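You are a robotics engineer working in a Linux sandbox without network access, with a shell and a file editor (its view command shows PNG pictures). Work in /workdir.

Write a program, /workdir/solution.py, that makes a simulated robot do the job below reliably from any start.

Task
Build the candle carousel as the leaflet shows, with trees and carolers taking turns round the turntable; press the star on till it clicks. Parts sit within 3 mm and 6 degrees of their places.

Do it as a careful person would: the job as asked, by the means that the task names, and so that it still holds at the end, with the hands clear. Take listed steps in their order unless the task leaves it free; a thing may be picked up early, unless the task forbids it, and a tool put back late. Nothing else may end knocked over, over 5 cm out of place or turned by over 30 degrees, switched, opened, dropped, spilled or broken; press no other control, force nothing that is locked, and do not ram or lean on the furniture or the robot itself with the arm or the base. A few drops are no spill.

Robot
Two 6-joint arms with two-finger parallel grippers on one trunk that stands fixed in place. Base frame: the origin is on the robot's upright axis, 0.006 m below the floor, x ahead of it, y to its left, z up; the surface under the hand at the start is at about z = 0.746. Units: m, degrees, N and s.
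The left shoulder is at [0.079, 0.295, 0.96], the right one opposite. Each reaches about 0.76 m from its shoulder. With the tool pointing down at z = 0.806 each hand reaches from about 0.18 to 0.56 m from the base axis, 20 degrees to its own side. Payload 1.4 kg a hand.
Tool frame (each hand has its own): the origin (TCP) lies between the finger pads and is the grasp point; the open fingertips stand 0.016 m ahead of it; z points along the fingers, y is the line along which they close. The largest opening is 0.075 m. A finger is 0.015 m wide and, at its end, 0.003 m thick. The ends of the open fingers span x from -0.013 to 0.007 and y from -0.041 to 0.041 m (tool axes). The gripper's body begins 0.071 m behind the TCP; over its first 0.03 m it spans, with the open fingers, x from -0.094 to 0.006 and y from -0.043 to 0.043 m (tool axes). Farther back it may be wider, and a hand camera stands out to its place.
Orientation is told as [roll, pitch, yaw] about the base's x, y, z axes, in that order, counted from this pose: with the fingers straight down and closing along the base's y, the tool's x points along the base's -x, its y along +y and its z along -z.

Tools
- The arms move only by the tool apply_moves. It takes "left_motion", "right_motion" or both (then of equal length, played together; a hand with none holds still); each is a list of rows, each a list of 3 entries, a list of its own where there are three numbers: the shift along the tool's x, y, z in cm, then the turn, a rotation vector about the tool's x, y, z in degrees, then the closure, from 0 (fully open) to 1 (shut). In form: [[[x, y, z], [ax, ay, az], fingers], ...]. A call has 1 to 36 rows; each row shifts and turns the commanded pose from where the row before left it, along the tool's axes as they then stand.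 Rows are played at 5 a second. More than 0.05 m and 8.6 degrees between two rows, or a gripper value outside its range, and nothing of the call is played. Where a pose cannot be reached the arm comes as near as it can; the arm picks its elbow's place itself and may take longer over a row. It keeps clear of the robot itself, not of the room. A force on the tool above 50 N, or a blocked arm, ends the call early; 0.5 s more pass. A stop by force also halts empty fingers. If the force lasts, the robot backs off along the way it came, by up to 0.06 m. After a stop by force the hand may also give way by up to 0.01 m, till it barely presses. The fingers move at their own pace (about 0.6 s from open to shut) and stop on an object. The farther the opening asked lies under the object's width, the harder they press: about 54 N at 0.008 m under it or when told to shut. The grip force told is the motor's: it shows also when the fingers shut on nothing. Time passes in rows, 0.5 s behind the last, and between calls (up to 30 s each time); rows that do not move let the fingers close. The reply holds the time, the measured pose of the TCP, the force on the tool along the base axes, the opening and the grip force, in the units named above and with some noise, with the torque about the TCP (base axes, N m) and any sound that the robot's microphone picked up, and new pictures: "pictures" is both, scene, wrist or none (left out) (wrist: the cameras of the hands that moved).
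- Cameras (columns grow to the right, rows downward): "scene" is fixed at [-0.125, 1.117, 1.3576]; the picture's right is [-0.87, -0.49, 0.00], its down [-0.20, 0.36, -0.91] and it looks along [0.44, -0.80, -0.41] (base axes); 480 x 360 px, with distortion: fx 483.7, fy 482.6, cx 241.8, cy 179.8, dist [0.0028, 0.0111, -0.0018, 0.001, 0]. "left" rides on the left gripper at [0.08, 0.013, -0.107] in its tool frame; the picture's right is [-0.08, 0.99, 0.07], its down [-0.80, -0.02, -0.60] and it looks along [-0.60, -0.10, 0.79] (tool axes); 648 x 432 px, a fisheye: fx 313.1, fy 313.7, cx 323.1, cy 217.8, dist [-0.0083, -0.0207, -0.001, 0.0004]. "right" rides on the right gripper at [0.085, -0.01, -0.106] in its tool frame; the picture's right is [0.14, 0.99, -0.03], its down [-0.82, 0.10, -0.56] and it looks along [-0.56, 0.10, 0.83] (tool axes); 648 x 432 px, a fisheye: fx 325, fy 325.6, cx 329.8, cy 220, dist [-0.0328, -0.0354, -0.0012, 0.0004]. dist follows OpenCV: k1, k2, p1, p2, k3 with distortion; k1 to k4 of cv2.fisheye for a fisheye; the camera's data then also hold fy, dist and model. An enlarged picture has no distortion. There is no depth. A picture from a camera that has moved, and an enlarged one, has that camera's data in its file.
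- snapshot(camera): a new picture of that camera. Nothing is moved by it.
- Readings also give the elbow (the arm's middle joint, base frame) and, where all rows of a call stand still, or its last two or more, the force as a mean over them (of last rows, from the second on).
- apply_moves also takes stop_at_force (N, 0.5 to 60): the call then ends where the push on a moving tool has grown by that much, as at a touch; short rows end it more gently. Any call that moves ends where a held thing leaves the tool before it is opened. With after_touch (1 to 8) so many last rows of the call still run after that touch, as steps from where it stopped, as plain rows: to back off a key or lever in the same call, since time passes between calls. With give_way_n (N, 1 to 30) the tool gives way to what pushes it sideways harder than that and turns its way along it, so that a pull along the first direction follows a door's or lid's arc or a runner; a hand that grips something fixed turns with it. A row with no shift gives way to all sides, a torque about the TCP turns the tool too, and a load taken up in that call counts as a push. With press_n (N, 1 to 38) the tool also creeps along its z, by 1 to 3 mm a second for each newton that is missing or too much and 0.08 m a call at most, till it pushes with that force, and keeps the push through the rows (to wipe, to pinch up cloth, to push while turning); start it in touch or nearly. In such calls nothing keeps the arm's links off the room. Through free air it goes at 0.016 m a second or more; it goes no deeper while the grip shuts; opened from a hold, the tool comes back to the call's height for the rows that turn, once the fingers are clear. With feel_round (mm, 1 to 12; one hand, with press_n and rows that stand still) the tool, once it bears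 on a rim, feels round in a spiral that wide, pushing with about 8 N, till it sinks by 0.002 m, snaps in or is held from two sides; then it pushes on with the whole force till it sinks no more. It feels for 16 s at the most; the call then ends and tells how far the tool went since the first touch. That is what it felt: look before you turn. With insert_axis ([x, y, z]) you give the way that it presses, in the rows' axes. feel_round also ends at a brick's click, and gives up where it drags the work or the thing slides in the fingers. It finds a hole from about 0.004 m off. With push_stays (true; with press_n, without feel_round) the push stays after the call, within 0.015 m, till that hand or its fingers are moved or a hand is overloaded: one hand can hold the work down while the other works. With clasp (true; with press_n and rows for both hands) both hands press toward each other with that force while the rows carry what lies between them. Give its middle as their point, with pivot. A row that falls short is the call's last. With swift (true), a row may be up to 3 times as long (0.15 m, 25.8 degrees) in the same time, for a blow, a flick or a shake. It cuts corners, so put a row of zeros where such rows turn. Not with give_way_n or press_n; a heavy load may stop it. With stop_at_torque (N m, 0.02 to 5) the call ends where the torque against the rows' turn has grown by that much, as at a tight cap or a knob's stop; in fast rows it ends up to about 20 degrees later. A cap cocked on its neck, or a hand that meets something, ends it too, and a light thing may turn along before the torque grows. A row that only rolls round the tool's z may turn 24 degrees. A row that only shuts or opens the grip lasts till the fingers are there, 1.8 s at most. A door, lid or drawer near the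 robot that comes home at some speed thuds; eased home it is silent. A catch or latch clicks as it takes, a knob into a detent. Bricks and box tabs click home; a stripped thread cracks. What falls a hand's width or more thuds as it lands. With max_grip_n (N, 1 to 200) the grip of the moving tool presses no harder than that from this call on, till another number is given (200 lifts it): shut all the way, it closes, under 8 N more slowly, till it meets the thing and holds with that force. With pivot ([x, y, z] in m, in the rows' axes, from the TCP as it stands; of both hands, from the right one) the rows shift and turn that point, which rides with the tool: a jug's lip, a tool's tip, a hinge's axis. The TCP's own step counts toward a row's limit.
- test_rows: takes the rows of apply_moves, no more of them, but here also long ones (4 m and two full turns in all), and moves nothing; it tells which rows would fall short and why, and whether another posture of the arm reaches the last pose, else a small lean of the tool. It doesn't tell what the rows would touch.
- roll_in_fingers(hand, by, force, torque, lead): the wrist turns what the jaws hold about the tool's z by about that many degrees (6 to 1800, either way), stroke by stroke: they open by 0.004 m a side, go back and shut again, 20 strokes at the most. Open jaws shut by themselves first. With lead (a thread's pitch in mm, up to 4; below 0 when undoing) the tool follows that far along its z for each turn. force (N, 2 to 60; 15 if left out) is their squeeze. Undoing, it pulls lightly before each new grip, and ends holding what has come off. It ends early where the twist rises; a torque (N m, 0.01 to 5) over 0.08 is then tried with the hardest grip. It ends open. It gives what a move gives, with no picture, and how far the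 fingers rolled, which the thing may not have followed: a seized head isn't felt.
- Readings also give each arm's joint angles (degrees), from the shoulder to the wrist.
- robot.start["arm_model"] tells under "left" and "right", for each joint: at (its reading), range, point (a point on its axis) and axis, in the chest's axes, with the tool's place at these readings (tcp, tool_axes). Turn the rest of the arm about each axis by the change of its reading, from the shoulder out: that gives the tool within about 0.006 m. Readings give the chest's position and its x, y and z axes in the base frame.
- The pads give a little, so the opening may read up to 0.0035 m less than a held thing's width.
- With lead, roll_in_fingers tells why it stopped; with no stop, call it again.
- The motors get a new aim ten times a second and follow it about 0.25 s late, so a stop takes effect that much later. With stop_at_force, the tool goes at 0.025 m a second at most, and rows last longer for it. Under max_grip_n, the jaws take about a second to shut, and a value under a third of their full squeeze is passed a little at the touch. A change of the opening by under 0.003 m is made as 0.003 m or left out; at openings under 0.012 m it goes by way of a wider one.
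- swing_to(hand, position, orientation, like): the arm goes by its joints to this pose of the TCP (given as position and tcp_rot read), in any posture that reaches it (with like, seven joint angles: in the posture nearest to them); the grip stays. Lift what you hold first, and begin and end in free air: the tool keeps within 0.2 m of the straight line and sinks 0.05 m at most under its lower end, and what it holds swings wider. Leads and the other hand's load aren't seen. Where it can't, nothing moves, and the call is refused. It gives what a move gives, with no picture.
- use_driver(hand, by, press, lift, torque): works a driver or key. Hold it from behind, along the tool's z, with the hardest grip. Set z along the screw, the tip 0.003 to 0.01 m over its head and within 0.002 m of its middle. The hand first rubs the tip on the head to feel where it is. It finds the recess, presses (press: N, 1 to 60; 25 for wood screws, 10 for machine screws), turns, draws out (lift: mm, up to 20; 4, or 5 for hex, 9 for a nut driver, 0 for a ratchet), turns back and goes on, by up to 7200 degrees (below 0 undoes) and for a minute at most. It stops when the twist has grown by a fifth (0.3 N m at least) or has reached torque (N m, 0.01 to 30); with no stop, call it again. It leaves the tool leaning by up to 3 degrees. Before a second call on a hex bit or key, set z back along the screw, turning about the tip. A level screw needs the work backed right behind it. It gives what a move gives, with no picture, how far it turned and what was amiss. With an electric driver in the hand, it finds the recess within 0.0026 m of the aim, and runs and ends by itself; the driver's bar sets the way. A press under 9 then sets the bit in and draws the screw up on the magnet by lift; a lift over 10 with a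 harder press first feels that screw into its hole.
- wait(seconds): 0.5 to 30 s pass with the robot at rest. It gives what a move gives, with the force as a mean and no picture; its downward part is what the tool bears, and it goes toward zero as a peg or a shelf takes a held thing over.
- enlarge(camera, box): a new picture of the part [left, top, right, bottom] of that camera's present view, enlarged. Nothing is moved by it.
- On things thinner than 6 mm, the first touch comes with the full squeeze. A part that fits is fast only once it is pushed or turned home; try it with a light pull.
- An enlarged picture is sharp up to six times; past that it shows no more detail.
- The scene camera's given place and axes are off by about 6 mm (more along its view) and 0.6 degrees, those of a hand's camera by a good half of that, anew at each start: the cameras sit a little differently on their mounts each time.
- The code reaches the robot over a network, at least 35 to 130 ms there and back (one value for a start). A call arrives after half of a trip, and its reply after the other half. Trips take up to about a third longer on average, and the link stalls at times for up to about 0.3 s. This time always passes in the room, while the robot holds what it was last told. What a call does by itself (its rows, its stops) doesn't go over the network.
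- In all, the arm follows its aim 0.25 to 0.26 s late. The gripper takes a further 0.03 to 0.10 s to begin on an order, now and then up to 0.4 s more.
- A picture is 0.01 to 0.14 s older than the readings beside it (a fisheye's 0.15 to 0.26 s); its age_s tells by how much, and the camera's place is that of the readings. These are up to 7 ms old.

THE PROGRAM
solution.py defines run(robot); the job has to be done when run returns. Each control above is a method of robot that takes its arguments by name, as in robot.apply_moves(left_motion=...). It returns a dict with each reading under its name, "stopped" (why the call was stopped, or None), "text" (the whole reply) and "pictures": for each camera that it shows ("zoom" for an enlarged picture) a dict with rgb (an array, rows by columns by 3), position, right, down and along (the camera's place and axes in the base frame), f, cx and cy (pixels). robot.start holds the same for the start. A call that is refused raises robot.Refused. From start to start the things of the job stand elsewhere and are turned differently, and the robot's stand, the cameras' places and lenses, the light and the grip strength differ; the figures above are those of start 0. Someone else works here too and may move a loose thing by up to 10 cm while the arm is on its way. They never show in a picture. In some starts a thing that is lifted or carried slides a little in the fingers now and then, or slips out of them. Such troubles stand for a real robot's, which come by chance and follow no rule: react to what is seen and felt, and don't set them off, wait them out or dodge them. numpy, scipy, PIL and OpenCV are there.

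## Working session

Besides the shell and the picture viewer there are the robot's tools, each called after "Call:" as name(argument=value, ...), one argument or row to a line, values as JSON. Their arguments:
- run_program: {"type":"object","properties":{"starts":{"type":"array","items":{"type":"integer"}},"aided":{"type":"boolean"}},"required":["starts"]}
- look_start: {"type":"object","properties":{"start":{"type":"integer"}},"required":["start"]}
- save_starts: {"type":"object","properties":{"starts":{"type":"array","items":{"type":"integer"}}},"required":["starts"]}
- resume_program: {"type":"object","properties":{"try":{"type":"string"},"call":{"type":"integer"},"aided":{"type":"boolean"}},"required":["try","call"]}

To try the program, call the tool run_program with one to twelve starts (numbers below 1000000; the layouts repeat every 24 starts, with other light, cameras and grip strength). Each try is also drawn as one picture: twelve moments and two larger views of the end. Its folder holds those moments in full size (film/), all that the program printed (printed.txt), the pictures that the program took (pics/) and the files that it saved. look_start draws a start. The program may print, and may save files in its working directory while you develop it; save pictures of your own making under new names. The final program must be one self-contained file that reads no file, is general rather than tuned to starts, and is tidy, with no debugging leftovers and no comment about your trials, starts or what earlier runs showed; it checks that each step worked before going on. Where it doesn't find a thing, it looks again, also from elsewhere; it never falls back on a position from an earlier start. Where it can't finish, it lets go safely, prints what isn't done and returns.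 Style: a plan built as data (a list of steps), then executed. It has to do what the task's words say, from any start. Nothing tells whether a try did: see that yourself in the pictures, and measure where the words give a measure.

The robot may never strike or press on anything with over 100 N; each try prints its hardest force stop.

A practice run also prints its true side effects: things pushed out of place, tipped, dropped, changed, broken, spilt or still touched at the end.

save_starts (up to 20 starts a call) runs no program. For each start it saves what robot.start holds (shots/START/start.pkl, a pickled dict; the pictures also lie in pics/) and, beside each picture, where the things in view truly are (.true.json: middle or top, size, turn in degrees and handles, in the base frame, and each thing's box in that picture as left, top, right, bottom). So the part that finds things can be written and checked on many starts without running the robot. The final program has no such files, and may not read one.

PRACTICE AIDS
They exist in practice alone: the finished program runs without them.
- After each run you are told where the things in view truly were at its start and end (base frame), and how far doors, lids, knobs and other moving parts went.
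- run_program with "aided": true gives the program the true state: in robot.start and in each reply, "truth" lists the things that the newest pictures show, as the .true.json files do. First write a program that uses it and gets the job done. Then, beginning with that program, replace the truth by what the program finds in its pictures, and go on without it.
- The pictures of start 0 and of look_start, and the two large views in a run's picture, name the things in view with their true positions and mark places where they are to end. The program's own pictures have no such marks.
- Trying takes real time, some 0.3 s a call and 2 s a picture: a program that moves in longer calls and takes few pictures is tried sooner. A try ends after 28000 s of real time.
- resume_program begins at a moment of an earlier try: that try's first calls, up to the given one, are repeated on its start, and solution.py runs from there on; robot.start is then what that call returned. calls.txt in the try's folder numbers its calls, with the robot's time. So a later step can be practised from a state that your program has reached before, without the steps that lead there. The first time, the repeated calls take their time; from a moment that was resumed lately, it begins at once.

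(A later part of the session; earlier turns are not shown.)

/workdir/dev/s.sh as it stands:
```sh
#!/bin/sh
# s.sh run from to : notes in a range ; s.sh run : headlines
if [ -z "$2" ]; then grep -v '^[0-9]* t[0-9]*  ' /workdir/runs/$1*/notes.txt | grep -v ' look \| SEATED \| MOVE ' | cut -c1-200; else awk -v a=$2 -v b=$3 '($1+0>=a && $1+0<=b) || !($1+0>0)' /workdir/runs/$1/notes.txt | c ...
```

```bash
cd /workdir && sh dev/s.sh 034_start137 0 2000 170 | grep -E "stock|scrutiny|TROUBLE|star" | head -70; sh dev/s.sh 034_start152 480 2000 170 | grep -E "stock|scrutiny|TROUBLE|star|near|approach|closed" | head -40
```

```text
45 t89 stock 8 ((turntable 0.77) (candle 0.79) (candle 0.73) (candle 0.72) (pillar 0.70) (pillar 0.60) (star 0.41)) ()
48 t123  scrutiny turntable [250.2 -360.1 751.2] 24.22 merit 0.97 0.79 spare 0.25
51 t128  scrutiny candle [340.8 209.2 768.3] 0.37 merit 0.88 0.87 spare 0.31
54 t133  scrutiny candle [331.6 321.2 767.5] 0.23 merit 0.67 0.92 spare 0.30
58 t143  scrutiny candle [342.6 154.4 767.9] 0.25 merit 0.93 0.93 spare 0.37
61 t146  scrutiny pillar [401.0 156.7 796.1] 0.41 merit 0.75 0.87 spare 0.37
64 t153  scrutiny pillar [372.8 278.8 795.1] 0.26 merit 0.64 0.87 spare 0.34
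67 t156   close star [-9.1 3.9 -2.5 3.2 0.9 0.2] (0.28 0.18 0.23 0.16 0.22)
67 t156 scrutiny star [427.8 -280.5 737.7] 96.58 merit 0.00 0.28 spare -0.38
71 t166 stock 17 ((star 0.48)) ()
74 t194   close star [-4.2 -6.7 1.4 -0.2 3.5 10.6] (0.22 0.13 0.35 0.20 0.14)
74 t194 scrutiny star [396.3 335.7 738.5] 104.29 merit 0.00 0.35 spare -0.31
78 t203 stock 20 ((star 0.36)) ()
81 t234   close star [18.7 -6.4 1.6 -8.8 -7.7 35.1] (0.18 0.17 0.21 0.13 0.22)
81 t234 scrutiny star [412.4 -281.8 759.7] 115.62 merit 0.30 0.22 spare -0.35
85 t242 stock 23 ((star 0.67)) ()
88 t273   close star [5.4 -7.6 -0.1 1.6 -7.3 8.0] (0 0.14 0.30 0.09 0.18)
88 t273 scrutiny star [363.0 -265.5 739.0] 87.72 merit 0.00 0.30 spare -0.37
92 t279 stock 26 ((star 0.56)) ()
95 t313   close star [-9.5 0.1 -1.1 2.2 4.3 -12.8] (0.17 0.22 0.18 0.17 0.21)
95 t313 scrutiny star [364.3 -304.6 740.3] 74.55 merit 0.27 0.22 spare -0.36
99 t322 stock 29 ((star 0.49)) ()
102 t353   close star [-1.0 0.3 -6.0 0.6 -14.2 11.6] (0.21 0.21 0.50 0.16 0.47)
102 t353 scrutiny star [359.6 -260.7 737.3] 79.62 merit 0.00 0.50 spare -0.17
553 t1021 TROUBLE put the star on the fan : the star was not found 
578 t1069 stock 8 ((star 0.78)) ()
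581 t1077   close star [5.2 1.2 -3.0 -1.1 0.4 -0.1] (0.84)
581 t1077  scrutiny star [227.3 230.3 737.9] 99.73 merit 0.10 0.84 spare 0.20
586 t1087 stock 11 ((star 0.41)) ()
589 t1108   close star [-5.2 -16.6 6.1 -3.5 -0.8 11.8] (0.20 0.17 0.21 0.19 0.15)
589 t1108 scrutiny star [347.1 46.4 767.6] 112.67 merit 0.00 0.21 spare -0.45
594 t1119 stock 14 ((star 0.37)) ()
598 t1149   close star [5.9 13.8 -9.7 -19.7 10.4 13.4] (0.26 0.23 0.32 0.28 0.25)
598 t1149 scrutiny star [348.6 38.5 808.5] 90.39 merit 0.25 0.32 spare -0.27
603 t1160 stock 17 ((star 0.39)) ()
606 t1192   close star [-6.8 6.8 -3.5 -10.2 -6.0 -2.7] (0.18 0.15 0.15 0.12 0.11)
606 t1192 scrutiny star [202.7 323.4 734.2] 88.85 merit 0.00 0.18 spare -0.48
610 t1204 stock 20 () (star)
614 t1239 stock 22 () (star)
614 t1239 TROUBLE put the star on the fan : the star was not found 
638 t1319 stock 8 ((star 0.52)) ()
641 t1329   close star [10.1 3.1 0.7 2.0 -1.9 0.8] (0.32 0.28 0.27 0.21 0.19)
641 t1329 scrutiny star [278.9 0.3 748.3] 101.32 merit 0.25 0.32 spare -0.27
645 t1341 stock 11 ((star 0.36)) ()
648 t1366   close star [0.3 -15.7 1.8 2.7 -0.9 6.0] (0.21 0.10 0.20 0.12 0.17)
648 t1366 scrutiny star [339.0 292.8 742.0] 87.51 merit 0.00 0.21 spare -0.45
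652 t1378 stock 14 ((star 0.35)) ()
655 t1408   close star [-4.4 8.4 -1.9 -11.3 -6.9 -22.5] (0.24 0.34 0.18 0.35 0.20)
655 t1408 scrutiny star [337.0 -61.7 785.7] 90.42 merit 0.26 0.35 spare -0.24
659 t1415 stock 17 ((star 0.33)) ()
662 t1448   close star [-18.3 -15.0 -2.0 -1.0 -2.8 32.5] (0.16 0.20 0.20 0.22 0.28)
662 t1448 scrutiny star [342.3 -35.0 808.8] 115.63 merit 0.00 0.28 spare -0.39
666 t1456 stock 20 () (star)
670 t1490 stock 22 () (star)
670 t1490 TROUBLE put the star on the fan : the star was not found 
694 t1572 stock 8 ((star 0.54)) ()
697 t1584   close star [-10.4 -3.3 1.7 -7.9 2.6 0.2] (0.25 0.22 0.19 0.12 0.04)
697 t1584 scrutiny star [226.7 292.9 738.1] 107.10 merit 0.00 0.25 spare -0.41
701 t1591 stock 11 ((star 0.31)) ()
704 t1613   close star [-0.2 -20.1 4.5 2.2 8.0 1.9] (0.25 0.16 0.23 0.21 0.16)
704 t1613 scrutiny star [344.2 76.6 784.4] 121.35 merit 0.00 0.25 spare -0.42
709 t1624 stock 14 () (star)
713 t1660 stock 16 ((star 0.57)) ()
716 t1694   close star [-2.6 -2.1 -1.2 4.6 -1.6 0.9] (0.83)
716 t1694  scrutiny star [223.0 229.3 737.6] 100.75 merit 0.52 0.83 spare 0.32
716 t1694 STAGE star left 6.87 for inf hold (6 3)
719 t1719   close star [0.4 0.5 -0.6 0.7 -0.8 0.3] (0.90)
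732 t1743 MOVE star [0.0 0.0 33.0] left 3.11 tilt 72.00 (30)
735 t1750   close star [0.2 -0.0 -2.4 0.8 7.6 0.6] (0.90)
759 t1786 SEATED star [0.1 -0.2 0.2 0.5 0.6 -2.8] (0.68 0.63) at [1.8 -1.4 210.3]
489 t722 STAGE star left 9.64 for 83.47 hold (9)
492 t750   near [2.4 1.3 -2.4 -0.0 -0.3 0.1] ()
493 t750   close star [0.4 -0.2 -0.8 1.8 -9.4 -0.3] (0.85)
494 t752  approach [-0.5 -0.0 0.8 0.1 0.0 0.2] [-0.5 -0.0 0.8 0.1 0.0 0.2] open 30.00
495 t753  approach [-0.6 -0.3 0.3 -0.0 -0.3 0.1] [-0.6 -0.3 0.3 -0.0 -0.3 0.1] open 30.00
499 t758  approach [0.1 0.0 -4.7 -0.0 -0.2 0.1] [-0.5 -0.0 -2.0 0.0 0.1 0.2] open 30.00
500 t760  closed 18.50 of 21.52 [1.0 -0.3 0.3 -0.1 -0.2 0.0] [0.5 -0.1 0.9]
506 t772 MOVE star [0.0 0.0 33.0] left 2.29 tilt 72.00 (30)
508 t773   near [4.2 0.9 -1.2 0.2 -0.4 0.4] ()
509 t773   close star [3.4 2.2 -2.0 -10.3 20.8 -3.8] (0.86)
509 t773 TROUBLE put the star on the fan : there is no room to grip the star 
538 t825 stock 10 () ()
538 t825 MOVE star [0.0 0.0 33.0] left 5.70 tilt 80.00 (30)
540 t831   near [4.3 0.2 -1.2 0.2 -0.1 0.2] ()
541 t831   close star [0.4 -0.3 -1.4 -6.4 8.0 1.9] (0.86)
541 t831 TROUBLE put the star on the fan : there is no room to grip the star 
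569 t886 stock 10 () ()
569 t886 STAGE star left 7.22 for 10.03 hold (9)
571 t909   near [1.1 1.7 -2.0 -0.2 -0.2 -0.1] ()
572 t909   close star [1.1 -0.7 -0.8 0.3 0.4 0.1] (0.88)
573 t911  approach [1.4 -0.4 0.1 -0.1 -0.2 -0.0] [1.4 -0.4 0.1 -0.1 -0.2 -0.0] open 29.70
574 t913  approach [1.2 0.0 0.6 -0.0 -0.1 0.1] [1.2 0.0 0.6 -0.0 -0.1 0.1] open 29.70
575 t914  approach [0.5 0.3 -0.1 -0.0 -0.2 0.1] [0.5 0.3 -0.1 -0.0 -0.2 0.1] open 29.70
576 t916  closed 21.50 of 21.52 [0.2 -0.1 0.0 -0.0 -0.1 0.1] [-0.5 -0.7 1.4]
582 t930 MOVE star [0.0 0.0 33.0] left 3.26 tilt 72.00 (30)
584 t932   near [6.3 1.3 1.4 0.4 -0.4 0.0] ()
585 t932   close star [-0.6 -0.2 -3.5 4.6 1.8 -0.5] (0.91)
586 t934  approach [-0.0 -0.2 0.7 0.0 0.1 0.2] [-0.0 -0.2 0.7 0.0 0.1 0.2] open 52.10
589 t938  approach [-1.3 -0.9 -0.7 -0.0 0.0 0.0] [0.3 0.2 0.3 0.0 -0.1 0.0] open 52.10
594 t944  approach [-1.9 -1.4 -6.4 -0.2 0.3 0.1] [-0.6 -0.4 -1.6 -0.1 0.2 -0.0] open 52.10
595 t945  closed 29.00 of 28.85 [-1.5 0.3 -0.6 0.3 0.4 0.0] [-0.6 -0.7 2.4]
611 t970 SEATED star [-0.4 0.2 0.2 0.4 0.2 -0.3] (0.44 0.63) at [-1.0 -0.4 209.9]
614 t979   near [-1.2 -0.7 0.4 -0.6 -0.2 0.4] ()
615 t979   close star [-0.5 1.8 -2.0 -0.9 -0.5 0.4] (0.90)
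616 t981  approach [0.0 -0.9 -1.4 -0.4 0.1 -0.0] [0.0 -0.9 -1.4 -0.4 0.1 -0.0] open 23.80
617 t982  approach [0.1 0.4 0.6 0.2 -0.1 -0.0] [0.1 0.4 0.6 0.2 -0.1 -0.0] open 23.80
618 t984  approach [0.4 -0.2 -1.3 0.0 -0.1 -0.0] [0.4 -0.2 -1.3 0.0 -0.1 -0.0] open 23.80
```

```bash
cd /workdir && wc -l src/* && grep -n "may_be_an_edge" -B40 -A25 src/i_bench.py
```

```text
   135 src/a_geometry.py
    52 src/b_arm.py
   234 src/c_shapes.py
   145 src/d_kit.py
   337 src/e_pictures.py
   243 src/f_arms.py
   194 src/g_finding.py
   206 src/h_planning.py
   344 src/i_bench.py
   556 src/j_handling.py
    66 src/k_plan.py
  2512 total
215-        close = np.exp(-(cdist(points, points) / 0.2) ** 2)
216-        near = close[np.argmax(close @ need)]
217-        target = np.average(points, 0, need * near)
218-        for arm in sorted(self.arms, key=lambda each: norm(SHOULDER[each.hand] - target)):
219-            if self.other(arm).bulk().distance(target + 0.15 * UP[None], np.ones(1)) < 0.15:
220-                self.stand_by(self.other(arm))
221-            with suppress(NoWay):
222-                self.take_view(arm, target, (0.25, 0.3, 0.35, 0.42), rate, choices=np.inf)
223-                pictures.append(self.picture(arm))
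224-                return arm
225-        raise NoWay("there is no place to look from")
226-
227-    def look_closer(self, part, pictures):
228-        return self.look_over(place(part.world, part.skeleton()[:8]) + 8 * MM * UP, pictures, part)
229-
230-    def fit_closely(self, arm, part, reach):
231-        """Fit a part to an enlarged picture, from several headings if need be; gives the share of its edges seen."""
232-        close = self.picture(arm, (part.hull()[:, None] + ring_of(4, reach / 2)).reshape(-1, 3))
233-        upright = lean_of(part.world) < 8 * DEG and part.kind not in (TURNTABLE, CROSS, FAN)
234-        angles = np.array([0.7, 0.7, 5 * bool(part.kind.period)] if upright else [7, 7, 7]) * DEG
235-        shifts, start, middle, trials = reach * np.array([0.4, 0.4, 0.27]), part.world, part.middle, []
236-        for yaw in (0, -14, 14, -28, 28) if lies(start) or part.kind is STAR else (0,):
237-            part.world = pose(middle) @ spun(yaw * DEG) @ pose(-middle) @ start
238-            fit = Fit([close], [part], {part: leeway(part, shifts, angles, middle)}, self.things)
239-            fit.seek(close, [part], reach).settle(3 * MM, 2.5 * MM, 2 * MM, 1.5 * MM, MM, 0.7 * MM)
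240-            support = sum(t.support() @ rarity(t.normals) * ramp(len(t.points), 0, 50) for t in fit.traces)
241-            trials.append((support, part.world))
242-            if support > 0.7:
243-                break
244-        support, part.world = max(trials, key=lambda trial: trial[0])
245-        note("  close", part.kind.name, twist_between(start, part.world) / UNITS, [t[0] for t in trials])
246-        return support
247-
248-    def stands_scrutiny(self, part, pictures, leniency):
249-        """Look closely at a part that the pictures show faintly; tells whether an enlarged picture bears it out."""
250-        arm = self.look_closer(part, pictures)
251-        merit, middle = Sighting(pictures, part, self.things).merit, part.middle
252-        support = self.fit_closely(arm, part, 18 * MM)
253-        part.world = shifted(part.world, (middle - part.middle) / 2)
254-        note(" " * bool(support + 0.3 * merit > 0.47 + 0.75 * part.kind.contrast) + "scrutiny", part.kind.name, part.middle / MM, lean_of(part.world) / DEG, "merit", merit, support, "spare", support + 0.3 * merit - 0.47 - 0.75 * part.kind.contrast)
255:        may_be_an_edge = lies(part.world) and merit < 0.2
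256:        return not may_be_an_edge and support + 0.3 * merit > 0.47 + 0.75 * part.kind.contrast - leniency
257-
258-    def missing(self):
259-        kinds = [thing.kind for thing in self.things]
260-        return [kind for kind, count in KIT.items() for _ in range(count - kinds.count(kind))]
261-
262-    def still_lost(self):
263-        """The parts, as they were last known, that have not been found again."""
264-        return [part for part in self.lost
265-                if part.kind in self.missing() and not any(overlap(part, other) for other in self.loose())]
266-
267-    def survey(self):
268-        """Pictures of all places where parts may be, and points that stand for these places."""
269-        x, y, z = grid(np.arange(-0.24, 0.07, 0.06), np.arange(-0.45, 0.46, 0.06), (0.02, 0.09))
270-        pictures, points = [], place(self.zone, np.c_[x, y, z])
271-        open_to_view = points[:, 0] > SHELF.hull()[:, 0].max() - 0.02
272-        for side in [y > 0.1] * 5 + [np.abs(y) < 0.1] * 2 * bool(self.lost) + [y < -0.1] * 3:
273-            self.look_over(points[side & open_to_view], pictures)
274-        return pictures, points[open_to_view]
275-
276-    def take_stock(self):
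277-        """Look the table over, again and again, for the parts that are not built in."""
278-        def likely(places, effort):
279-            """At every other try, just the places near where missing parts were last known to be."""
280-            if not self.lost or effort % 2 == 0:
281-                return places
```

```bash
cd /workdir && cat src/g_finding.py
```

```text
# ---------------------------------------------------------------- finding things

FAINTLY_SEEN = 0.36
CLEARLY_SEEN, BARELY_SEEN = 0.75, 0.3


def paint_score(pictures, marks, poses, scale):
    """How well the pictures show a part's colours at each of these poses."""
    result = np.zeros(len(poses))
    for mark in marks:
        for sign, spots in ((1, mark.inside * MM * scale), (-1, mark.outside * MM * scale)):
            amount, seen = 0, 0.15 * max(len(spots), 1)
            for picture in pictures:
                side = unit(np.cross(poses[:, :3, 2], picture.camera.position - poses[:, :3, 3]))
                steps = np.stack([np.cross(side, poses[:, :3, 2]), side], 1)
                values, weights = picture.sample(mark.colour, place(poses, spots[:, :3]) + spots[:, 3:] @ steps)
                amount, seen = amount + values.sum(1), seen + weights.sum(1)
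            result += sign * amount / seen
    return result / len(marks)


def spot_base(picture, base, riders=()):
    """Put the base where a picture of a roughly known camera shows it; gives the share of its edges seen."""
    x, y, z = grid(np.arange(0.25, 0.75, 0.008), np.arange(-0.35, 0.35, 0.008), base.position[2:])
    spots = np.c_[x, y, z]
    best = (0.99 * FAINTLY_SEEN, base.world)
    for k in peaks(spots, paint_score([picture], BASE.marks, pose(spots), base.scale), 0.06, 3):
        trials = []
        for yaw in np.arange(0, 90, 9) * DEG:
            base.world = pose(spots[k]) @ spun(yaw)
            fit = Fit([picture], [base], {base: leeway(base, (0.02, 0.02, 0), 0)}, riders)
            trials.append((fit.seek(picture, [base], 20 * MM).score, base.world))
        for _, base.world in sorted(trials, key=lambda trial: -trial[0])[:3]:
            fit = Fit([picture], [base], {base: leeway(base, 12 * MM, 3 * DEG)}, riders)
            fit.settle(8 * MM, 6 * MM, 4 * MM, 3 * MM, 2 * MM, 2 * MM)
            best = max(best, (fit.support(base), base.world), key=lambda trial: trial[0])
        if best[0] > 0.55:
            break
    base.world = best[1]
    return best[0]


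@lru_cache(None)
def resting_poses(kind, lean):
    """The poses of a part that rests on a level top at this lean, with the middle of its first mark over the origin."""
    spins = np.arange(0, kind.period, 90 * DEG if kind is STAR else 7.5 * DEG) if kind in (STAR, CROSS) else [0]
    yaw, spin = grid(np.arange(0, 360 if lean else 1, 15) * DEG, spins)
    poses = spun(yaw) @ pitched(lean) @ spun(spin)
    key = place(poses, kind.marks[0].inside[:, :3]).mean(1) * MM
    lowest = place(poses, Body(kind, kind.solids).corners)[..., 2].min(1)
    return shifted(poses, -np.c_[key[:, :2], lowest]), key[0, 2] - lowest[0]


def likely_poses(pictures, kind, lean, spots, scale, count):
    """A few poses for each of the places whose colours are most like those of a part."""
    rests, height = resting_poses(kind, lean)
    front, best = kind.marks[0].inside[0, 3] * MM * np.cos(lean), []
    for colour in [kind.marks[0].colour] + ["yellow"] * bool(lean and kind is PILLAR):
        amount, seen = np.sum([p.sample(colour, spots + height * scale * UP
                                        + front * unit((p.camera.position - spots) * [1, 1, 0])) for p in pictures], 0)
        share = amount / (seen + 0.6)
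        best += list(np.argsort(-share)[:min(15000 // len(rests), (share > 0.15).sum())])
    poses = (pose(spots[best])[:, None] @ rests).reshape(-1, 4, 4)
    scores = paint_score(pictures, kind.marks, poses, scale)
    middles, found = place(poses, kind.solids[0].middle[None])[:, 0], []
    for k in peaks(middles, np.where(scores > 0.15, scores, -np.inf), 0.025 if lean else 0.014, count):
        near = np.flatnonzero((norm(middles - middles[k]) < 0.025) & (scores > scores[k] - 0.2))
        apart = 0.3 if kind is TURNTABLE else 0.7
        found += list(poses[near[peaks(poses[near, :3, 2], scores[near], apart, 4)] if lean else [k]])
    return found


def share_in_sight(picture, body, others=()):
    corners = place(body.world, body.corners[::1 + len(body.corners) // 40] * body.scale)
    return picture.shows(corners, [other for other in others if other is not body]).mean()


class Sighting:
    """A resting part fitted to pictures whose cameras may each be a little off. Its merit is about 1 if it is real."""

    def __init__(self, pictures, body, others=(), reach=7 * MM):
        pictures = [p for p in pictures if p.grain(body.position) < 1.9 * MM and share_in_sight(p, body, others) > 0.3]
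        upright = lean_of(body.world) < 8 * DEG and body.kind is not TURNTABLE
        angles = np.array([1, 1, 10 * (len(body.solids) > 1)] if upright else [5, 5, 10]) * DEG
        loose = {body: leeway(body, (8 * MM, 8 * MM, 3 * MM), angles, body.middle)}
        loose.update({picture.camera: leeway(picture.camera, 0.2 * reach, reach / 1.5) for picture in pictures})
        mounts = [picture.camera.local for picture in pictures]
        fit = Fit(pictures, [body], loose, others)
        for picture in pictures:
            fit.seek(picture, [body], reach)
        fit.settle(0.55 * reach, 0.4 * reach).try_spins(body).settle(3 * MM, 2 * MM, 1.5 * MM)
        colour = paint_score(pictures, body.kind.marks, body.world[None], body.scale)[0]
        counts = [len(trace.points) for trace in fit.traces]
        edges = [t.picture.edge_score(t.pixels, t.normals, 0) @ rarity(t.normals) for t in fit.traces]
        self.merit = np.dot(edges, counts) / (sum(counts) + 8) / body.kind.contrast * np.sqrt(ramp(colour, 0, 0.7))
        if body.kind in (SPINDLE, CANDLE) and not upright:
            self.merit *= 0.8
        self.body, self.mounts = body, {picture: picture.camera.local for picture in pictures}
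        for picture, mount in zip(pictures, mounts):
            picture.camera.local = mount

    def is_beyond_doubt(self):
        return self.merit > CLEARLY_SEEN + 0.25 / len(self.mounts) + 0.2 * lies(self.body.world)

    def adopt(self):
        for picture, mount in self.mounts.items():
            picture.camera.local = mount
        return self.body


def find_rack(pictures, spots, scale):
    poses = (pose(spots[::11])[:, None] @ spun(np.arange(-36, 37, 4) * DEG)).reshape(-1, 4, 4)
    scores = paint_score(pictures, RACK.marks, poses, scale)
    guesses = poses[peaks(place(poses, [(0.1, 0.1, 0), (-0.1, -0.1, 0)]).reshape(-1, 6), scores, 0.02, 5)]
    best = max((Sighting(pictures, Body(RACK, RACK.solids, scale, guess), reach=16 * MM) for guess in guesses),
               key=lambda each: each.merit)
    return [best.adopt()] if best.merit > 1.5 * BARELY_SEEN else []


def overlap(body, other):
    """Whether two bodies reach well into each other."""
    small, large = sorted((body, other), key=lambda each: np.ptp(each.corners, axis=0).max())
    core = small.middle + np.outer((-10 * MM, 0, 10 * MM), small.world[:3, 2])
    return large.distance(core, np.ones(3)).min() < 3 * MM


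def standing(kind):
    """Like lying and propped, this gives leans of a part, each with a height over the level top."""
    return [(0.0, 0.0)]


def lying(kind):
    return [(kind.fallen, 0.0)] * bool(kind.fallen)


def propped(kind):
    return itertools.product(np.unique(np.abs(kind.fallen + np.radians([-11, 0, 11]))), np.array([0, 12, 25]) * MM)


def find_parts(pictures, wanted, known, hints, spots, scale, phantoms=(), effort=0):
    """Look for the wanted kinds of parts over these spots; gives their sightings.

    hints are the parts as they were last known, and phantoms those that a close look did not bear out.
    """
    def consider(body, others, credit=1.0):
        tried.append(Sighting(pictures, body, known + others))
        tried[-1].merit *= credit * 0.7 ** sum(overlap(body, other) for other in phantoms if other.kind is body.kind)

    def is_open(sighting):
        return sighting.body.kind in wanted and not any(overlap(sighting.body, part) for part in parts)

    def take(least):
        for sighting in sorted(tried, key=lambda each: -each.merit):
            if sighting.merit > least and is_open(sighting):
                wanted.remove(sighting.body.kind)
                parts.append(sighting.adopt())
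                found.append(sighting)
        for picture in pictures:
            picture.blank([part for part in parts if not (hints and part.kind in (BASE, TURNTABLE))])

    def search(groups, attitudes):
        for kind in dict.fromkeys(wanted):
            for group, attitude in itertools.product(groups, attitudes):
                count = wanted.count(kind) + (2 + effort) * (group is pictures)
                guesses = np.reshape([guess for lean, rise in attitude(kind) for guess
                                      in likely_poses(group, kind, lean, spots + rise * UP, scale, count)], (-1, 4, 4))
                ends, scores = place(guesses, [0 * UP, 0.04 * UP]), paint_score(group, kind.marks, guesses, scale)
                for guess in guesses[peaks(ends.reshape(-1, 6), scores, 0.019, 4 * count)]:
                    consider(Body(kind, kind.solids, scale, guess), parts)
            take(CLEARLY_SEEN)

    def turn_round(kind):
        """Try other ways of lying at the place of the best sighting so far."""
        rest = [each for each in tried if each.body.kind is kind and is_open(each)]
        for best in sorted(rest, key=lambda each: each.merit)[-1:]:
            for frame in resting_poses(kind, kind.fallen)[0][::4 if kind is STAR else 2]:
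                body = Body(kind, kind.solids, scale, shifted(frame, np.median(spots, 0)))
                body.world = shifted(body.world, (best.body.middle - body.middle) * [1, 1, 0])
                consider(body, parts)

    wanted, parts, tried, found = list(wanted), [body for body in known if body.kind is not RACK], [], []
    take(CLEARLY_SEEN)
    for hint in hints:
        consider(hint, hints, credit=1.35)
    take(CLEARLY_SEEN)
    search([pictures], [standing])
    search([pictures], [standing, lying] + [propped] * bool(effort))
    search([[picture] for picture in pictures[-6:]], [standing, lying])
    for missing in dict.fromkeys(kind for kind in wanted if kind.fallen):
        turn_round(missing)
    take(BARELY_SEEN)
    return found
```

```bash
cd /workdir && cat src/i_bench.py
```

```text
# ---------------------------------------------------------------- getting to know the bench

ROUND_THE_BASE = [box((125, 900), (-900, 900), (0, 170), spun(angle)) for angle in np.arange(4) * 90 * DEG]
FAN_SWEEP = [Turned([(0, 2), (90, 2), (90, 16.5), (0, 16.5)])]
LEAFLET = [Block([(x, y, z) for y in (-340, 340) for x, z in ((135, 0), (600, 0), (190, 300), (600, 300))])]


class Bench:
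    """The arms and all that is known about the things on the table."""

    def __init__(self, robot):
        self.arms = [Arm(robot, hand) for hand in HANDS]
        self.calibrated, self.table, self.scale, self.zone = False, TABLE_HEIGHT, 1.0, pose()
        self.base = Body(BASE, BASE.solids, local=pose((0.48, 0, self.table)))
        self.things, self.lost, self.seated, self.boards = [], [], {}, np.zeros((0, 3))
        self.keep_out = [Body(None, [box((0, 1000), (-800, 800), (700, 915))])]

    def other(self, arm):
        return self.arms[arm is self.arms[0]]

    def built(self):
        """The base and what has been put on it."""
        return [thing for thing in self.things if self.base in thing.chain()]

    def loose(self):
        return [thing for thing in self.things if thing.parent is None and thing.kind in KIT]

    def space(self, arm, without=(), alone=False, also=()):
        bodies = [thing for thing in self.things if thing not in without and thing is not arm.held] + list(also)
        bodies += [Body(None, FAN_SWEEP, self.scale, fan.world) for fan in bodies if fan.kind is FAN and fan.parent]
        return Space(arm, self.table, bodies + self.keep_out + [SHELF] + ([] if alone else [self.other(arm).bulk()]))

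    def picture(self, arm, points=None):
        picture, other = arm.picture(points), self.other(arm)
        picture.screens += [other.bulk(), gripper(other.tool, other.opening)]
        return picture

    def spots(self, spacing):
        """Places on the table where parts may be."""
        x, y = grid(np.arange(-0.3, 0.12, spacing), np.arange(-0.55, 0.55, spacing))
        return place(self.zone, np.c_[x, y, 0 * x])

    def travel(self, arm, goal):
        if arm.held is None and arm.opening > arm.asked_opening + 4 * MM:
            arm.set_fingers(arm.asked_opening)
        stations, narrow = self.space(arm).route(goal, max(arm.opening, arm.asked_opening), arm.load())
        arm.drift = np.zeros(6)
        arm.follow(stations, np.where(narrow, 0.09, 0.22 if arm.held is None else 0.16))

    def travel_with_priority(self, arm, goals):
        """Go to the first of these postures; the other arm makes way for all of them. Tells whether it had to."""
        other = self.other(arm)
        if Space(arm, 0, [other.bulk()]).gaps(*arm.balls(goals, WIDEST, load=arm.load())).min() > 25 * MM:
            with suppress(NoWay):
                self.travel(arm, goals[0])
                return False
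        rests = other.rests()
        gaps = Space(other, 0, arm.sweep(goals)).gaps(*other.balls(rests, WIDEST), 2 * WIDE_BERTH)
        self.travel(other, rests[gaps.round(3).argmax()])
        self.travel(arm, goals[0])
        return True

    def stand_by(self, arm, opening=WIDEST):
        if travel_time(arm.rests(), arm.joints).min() > 0.1:
            self.travel(arm, arm.rests()[0])
        if arm.held is None and arm.asked_opening != opening:
            arm.set_fingers(opening)

    def take_view(self, arm, target, distances, rate, also=(), choices=25):
        """Take an arm to the view of a target that is rated best."""
        joints = self.space(arm, also=also).viewpoints(target, distances, choices)
        merits = np.array([rate(arm.outlook(Frame(tool)), posture)
                           for posture, tool in zip(joints, tool_pose(arm.hand, joints))])
        for k in peaks(joints, merits - 0.15 * travel_time(joints, arm.joints), 0.3, 6):
            with suppress(NoWay):
                self.travel(arm, joints[k])
                return arm.set_fingers(WIDEST) if arm.asked_opening < WIDEST else None
        raise NoWay(f"the {arm.hand} arm has no place to look from")

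    def view_from_elsewhere(self, arm, target, earlier):
        """Take the arm to a view of the target in a posture that differs from the earlier ones."""
        def rate(outlook, posture):
            way = outlook.camera.position - target
            novelty = min([2.2] + [travel_time(posture, before) for before in earlier])
            return novelty + 4 * outlook.shows(around, [blocker]).mean() + 5 * min(unit(way)[2], 0.7) - 4 * norm(way)

        blocker, around = self.other(arm).bulk(), target + np.r_[ring_of(6, 0.07), [0 * UP]]
        self.take_view(arm, target, np.arange(0.2, 0.5, 0.04), rate)

    def find_mount(self, arm):
        """Find where the camera sits by the look of the fingers."""
        picture = arm.picture(place(arm.tool.world, np.array([(0, -45, 35), (0, 45, 35), (6, 0, -50)]) * MM))
        fingers = Body(None, picture.screens[0].solids[:4], parent=arm.tool)
        picture.screens = []
        fit = Fit([picture], [fingers], {picture.camera: leeway(picture.camera, 3.5 * MM, 0.3 * DEG)})
        fit.seek(picture, [fingers], 9 * MM).settle(4 * MM, 3 * MM, 2 * MM, 1 * MM, 0.5 * MM)
        if fit.support(fingers) > 0.3:
            arm.mount = picture.camera.local
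        return fit.support(fingers)

    def sight_base(self, arm, reach):
        """The base's pose in the camera's frame, as if of nominal size, or None."""
        base = Body(BASE, BASE.solids, self.scale, self.base.world)
        picture = arm.picture(base.point(ring_of(8, 125) + 15 * UP))
        fit = Fit([picture], [base], {base: leeway(base, 10 * MM, 3 * DEG)}, [self.other(arm).bulk()])
        fit.seek(picture, [base], reach).settle(6 * MM, 4 * MM, 3 * MM, 2 * MM, MM, MM)
        if fit.support(base) > 0.45:
            seen = inverse(picture.camera.world) @ base.world
            return arm, arm.motors - arm.play_taken, pose(seen[:3, 3] / self.scale, seen[:3, :3])
        return None

    def calibrate(self, sightings, mounts):
        """Find the joints' errors, the kit's size and the base's place that explain the sightings."""
        def adopt(values):
            for arm, mount, own in zip(self.arms, mounts, values[5:].reshape(2, -1)):
                arm.errors = USUAL_ERRORS + own[:8] * ERROR_SPREAD
                arm.mount = nudged(pose(), own[8:] * np.repeat([0.6 * MM, 0.35 * DEG], 3)) @ mount
            self.scale = self.base.scale = 1 + 0.05 * values[4]
            self.table = TABLE_HEIGHT + 0.012 * values[2]
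            self.base.world = pose((*values[:2], self.table)) @ spun(10 * values[3])

        def misfit(values):
            adopt(values)
            twists = []
            for arm, motors, seen in sightings:
                camera = tool_pose(arm.hand, motors + arm.slack(motors)) @ arm.mount
                base = camera @ pose(seen[:3, 3] * self.scale, seen[:3, :3])
                twists += [(base[:3, 3] - self.base.position) / MM, base[:2, 2] / (0.25 * DEG),
                           [wrap(yaw_of(base) - 10 * values[3], BASE.period) / (0.25 * DEG)]]
            return np.concatenate(twists + [values])

        guess = np.r_[self.base.position[:2], 0, yaw_of(self.base.world) / 10, np.zeros(29)]
        result = least_squares(misfit, guess, method="lm", max_nfev=4 * 34)
        adopt(result.x)
        for arm in self.arms:
            arm.refresh()
        return result.fun

    def get_bearings(self):
        """Find the base, and learn from views of it where the hands and their cameras truly are."""
        for arm in self.arms:
            self.stand_by(arm, 0.03)
        for arm in self.arms:
            self.find_mount(arm)
        mounts, sightings = [arm.mount for arm in self.arms], []
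        for arm in self.arms[::-1]:
            self.stand_by(self.other(arm))
            postures, count = [], 0
            while count < 5:
                if len(postures) > 10:
                    raise Trouble("the base was not found")
                if postures:
                    aside = np.array([0.03, 0.13 * (-1) ** len(postures), 0]) * (count < 3)
                    self.view_from_elsewhere(arm, self.base.position + aside, postures)
                postures.append(arm.joints)
                if not count and spot_base(arm.picture(), self.base) < FAINTLY_SEEN:
                    continue
                sighting = self.sight_base(arm, 30 * MM)
                if sighting:
                    count += 1
                    sightings.append(sighting)
                    self.calibrate(sightings, mounts)
                if count > 2:
                    self.zone = pose(self.base.position) @ spun(wrap(yaw_of(self.base.world), BASE.period))
                    self.keep_out = [Body(None, solids, local=self.zone) for solids in (LEAFLET, ROUND_THE_BASE)]
                    self.things = [self.base]
        self.base.world, self.calibrated = self.zone, True

    def sees_base(self, arm):
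        """Fit the base, flat on the table, to an enlarged picture; tells whether that bears it out."""
        base = self.base
        base.world = pose((*base.position[:2], self.table)) @ spun(yaw_of(base.world))
        picture = self.picture(arm, base.point(octagon(110)))
        loose = {base: leeway(base, (8 * MM, 8 * MM, 0), (0, 0, 3 * DEG)), arm.tool: leeway(arm.tool, MM, 0.3 * DEG)}
        fit = Fit([picture], [base], loose, self.things).seek(picture, [base], 15 * MM)
        fit.settle(6 * MM, 4 * MM, 3 * MM, 2 * MM, MM)
        note("base again", fit.support(base), base.position / MM)
        return fit.support(base) > 0.55 and picture.covers(base.hull()).mean() > 0.6

    def find_base_again(self):
        """Find the base anew, where it was or else anywhere on the table; what is on it goes with it."""
        base, known, postures = self.base, self.base.world, []
        for arm in self.arms * 2:
            self.stand_by(self.other(arm))
            self.view_from_elsewhere(arm, base.position, postures)
            postures.append(arm.joints)
            if self.sees_base(arm):
                return
            if spot_base(self.picture(arm), base, self.built()) >= FAINTLY_SEEN:
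                base.world = turned_like(base.world, known, BASE.period)
                if self.sees_base(arm):
                    return
            base.world = known
        raise Trouble("the base was not found")

    def look_over(self, points, pictures, part=None):
        """Add the picture that adds most to what the earlier ones show of these points; gives the arm that took it."""
        def quality(picture):
            ways = picture.camera.position - points
            steepness = ramp(unit(ways)[:, 2], 0.3, 0.6) * (1 - 0.5 * ramp(unit(ways)[:, 2], 0.9, 1))
            seen = picture.shows(points, blockers) * (0.4 + 0.6 * picture.covers(points, 30))
            return seen * ramp(norm(ways), 0.6, 0.25) * steepness, unit(ways)

        def rate(outlook, _):
            worth, ways = quality(outlook)
            for before, old_ways in earlier:
                worth = worth * (1 - before * ramp(norm(ways - old_ways), 0.7, 0))
            return 8 * np.average(worth, weights=need * near)

        blockers = [thing for thing in self.things if thing.kind is not RACK and thing is not part]
        earlier = [quality(picture) for picture in pictures]
        need = np.prod([np.ones(len(points))] + [1 - 0.7 * worth for worth, _ in earlier], 0)
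        close = np.exp(-(cdist(points, points) / 0.2) ** 2)
        near = close[np.argmax(close @ need)]
        target = np.average(points, 0, need * near)
        for arm in sorted(self.arms, key=lambda each: norm(SHOULDER[each.hand] - target)):
            if self.other(arm).bulk().distance(target + 0.15 * UP[None], np.ones(1)) < 0.15:
                self.stand_by(self.other(arm))
            with suppress(NoWay):
                self.take_view(arm, target, (0.25, 0.3, 0.35, 0.42), rate, choices=np.inf)
                pictures.append(self.picture(arm))
                return arm
        raise NoWay("there is no place to look from")

    def look_closer(self, part, pictures):
        return self.look_over(place(part.world, part.skeleton()[:8]) + 8 * MM * UP, pictures, part)

    def fit_closely(self, arm, part, reach):
        """Fit a part to an enlarged picture, from several headings if need be; gives the share of its edges seen."""
        close = self.picture(arm, (part.hull()[:, None] + ring_of(4, reach / 2)).reshape(-1, 3))
        upright = lean_of(part.world) < 8 * DEG and part.kind not in (TURNTABLE, CROSS, FAN)
        angles = np.array([0.7, 0.7, 5 * bool(part.kind.period)] if upright else [7, 7, 7]) * DEG
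        shifts, start, middle, trials = reach * np.array([0.4, 0.4, 0.27]), part.world, part.middle, []
        for yaw in (0, -14, 14, -28, 28) if lies(start) or part.kind is STAR else (0,):
            part.world = pose(middle) @ spun(yaw * DEG) @ pose(-middle) @ start
            fit = Fit([close], [part], {part: leeway(part, shifts, angles, middle)}, self.things)
            fit.seek(close, [part], reach).settle(3 * MM, 2.5 * MM, 2 * MM, 1.5 * MM, MM, 0.7 * MM)
            support = sum(t.support() @ rarity(t.normals) * ramp(len(t.points), 0, 50) for t in fit.traces)
            trials.append((support, part.world))
            if support > 0.7:
                break
        support, part.world = max(trials, key=lambda trial: trial[0])
        note("  close", part.kind.name, twist_between(start, part.world) / UNITS, [t[0] for t in trials])
        return support

    def stands_scrutiny(self, part, pictures, leniency):
        """Look closely at a part that the pictures show faintly; tells whether an enlarged picture bears it out."""
        arm = self.look_closer(part, pictures)
        merit, middle = Sighting(pictures, part, self.things).merit, part.middle
        support = self.fit_closely(arm, part, 18 * MM)
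        part.world = shifted(part.world, (middle - part.middle) / 2)
        note(" " * bool(support + 0.3 * merit > 0.47 + 0.75 * part.kind.contrast) + "scrutiny", part.kind.name, part.middle / MM, lean_of(part.world) / DEG, "merit", merit, support, "spare", support + 0.3 * merit - 0.47 - 0.75 * part.kind.contrast)
        may_be_an_edge = lies(part.world) and merit < 0.2
        return not may_be_an_edge and support + 0.3 * merit > 0.47 + 0.75 * part.kind.contrast - leniency

    def missing(self):
        kinds = [thing.kind for thing in self.things]
        return [kind for kind, count in KIT.items() for _ in range(count - kinds.count(kind))]

    def still_lost(self):
        """The parts, as they were last known, that have not been found again."""
        return [part for part in self.lost
                if part.kind in self.missing() and not any(overlap(part, other) for other in self.loose())]

    def survey(self):
        """Pictures of all places where parts may be, and points that stand for these places."""
        x, y, z = grid(np.arange(-0.24, 0.07, 0.06), np.arange(-0.45, 0.46, 0.06), (0.02, 0.09))
        pictures, points = [], place(self.zone, np.c_[x, y, z])
        open_to_view = points[:, 0] > SHELF.hull()[:, 0].max() - 0.02
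        for side in [y > 0.1] * 5 + [np.abs(y) < 0.1] * 2 * bool(self.lost) + [y < -0.1] * 3:
            self.look_over(points[side & open_to_view], pictures)
        return pictures, points[open_to_view]

    def take_stock(self):
        """Look the table over, again and again, for the parts that are not built in."""
        def likely(places, effort):
            """At every other try, just the places near where missing parts were last known to be."""
            if not self.lost or effort % 2 == 0:
                return places
            apart = cdist(places[:, :2], [part.middle[:2] for part in self.lost]).min(1)
            return places[apart < apart.min() + 0.09 + 0.02 * effort]

        self.lost = self.still_lost() + self.loose()
        self.keep_out += self.lost
        self.things = [thing for thing in self.things if thing not in self.lost]
        pictures, points = self.survey()
        spots, phantoms = self.spots(3 * MM), []
        radii = norm(self.base.own(spots))
        spots[:, 2] += np.select([(radii < 0.047) & bool(self.seated), radii < 0.1], [36 * self.scale, 17], 4) * MM
        for effort in range(6):
            for _ in range(2 * bool(effort)):
                self.look_over(likely(points, effort), pictures)
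            if not any(thing.kind is RACK for thing in self.things):
                self.things += find_rack(pictures, self.spots(3 * MM), self.scale)
            sightings = find_parts(pictures, self.missing(), self.things, self.lost, likely(spots, effort), self.scale,
                                   phantoms, effort)
            self.things += [sighting.body for sighting in sightings]
            note("stock", len(pictures), [(s.body.kind.name, round(s.merit, 2)) for s in sightings if not s.is_beyond_doubt()], [k.name for k in self.missing()])
            for part in (sighting.body for sighting in sightings if not sighting.is_beyond_doubt()):
                self.things.remove(part)
                (self.things if self.stands_scrutiny(part, pictures, 0.03 * effort) else phantoms).append(part)
            self.lost = self.still_lost()
            if not self.missing():
                break
        self.keep_out[1:] = self.lost
        spots = self.spots(8 * MM)
        amount, seen = np.sum([picture.sample("warm", spots) for picture in pictures], 0)
        self.boards = spots[(amount > 0.75 * seen) & (norm(spots - self.base.position) > 0.125)]

    def find_nearby(self, part, picture):
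        """Find a loose part in a picture, near where it was taken to be."""
        steps, others = np.arange(-36, 37, 3) * MM, [thing for thing in self.things if thing is not part]
        spots = np.c_[tuple(grid(part.middle[0] + steps, part.middle[1] + steps, [part.hull()[:, 2].min()]))]
        sightings = find_parts([picture], [part.kind], others, [], spots, self.scale)
        note("NEARBY", part.kind.name, [(s.merit, twist_between(part.world, s.body.world) / UNITS) for s in sightings])
        if not sightings or sightings[0].merit < 2 * BARELY_SEEN:
            raise Trouble(f"the {part.kind.name} is not where it was")
        part.world = sightings[0].body.world

    def look_at(self, arm, part):
        """Learn from close by where the hand is among the things, and just how a part lies."""
        whole = self.picture(arm)
        near = [thing for thing in self.things if norm(thing.middle - part.middle) < 0.25
                and share_in_sight(whole, thing, self.things) > 0.2]
        if part not in near:
            raise Trouble(f"the {part.kind.name} is out of sight")
        loose = {thing: leeway(thing, 1.5 * MM, 0) for thing in near if thing.parent is None and thing.kind is not RACK}
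        fit = Fit([whole], near, {arm.tool: leeway(arm.tool, 4 * MM, 0.6 * DEG), **loose}, self.things)
        before = arm.tool.world  # dev
        fit.seek(whole, near, 14 * MM).settle(4 * MM, 3 * MM, 2 * MM, 1.5 * MM)
        note("  near", twist_between(before, arm.tool.world) / UNITS, [(t.kind.name[:3], fit.support(t), paint_score([whole], t.kind.marks, t.world[None], t.scale)[0]) for t in near if share_in_sight(whole, t, self.things) > 0.7 and (fit.support(t) < t.kind.contrast or paint_score([whole], t.kind.marks, t.world[None], t.scale)[0] < .15)])
        arm.trust_tool()
        for thing in [thing for thing in near if thing in self.loose() and fit.misses(thing)]:
            self.find_nearby(thing, whole)
        before, least = part.world, 0.3 + 0.4 * part.kind.contrast
        if self.fit_closely(arm, part, 7 * MM) < least:
            part.world = before
            if part in self.loose():
                self.find_nearby(part, whole)
            if self.fit_closely(arm, part, 12 * MM) < least:
                part.world = before
                raise Trouble(f"the {part.kind.name} is not where it was")
```

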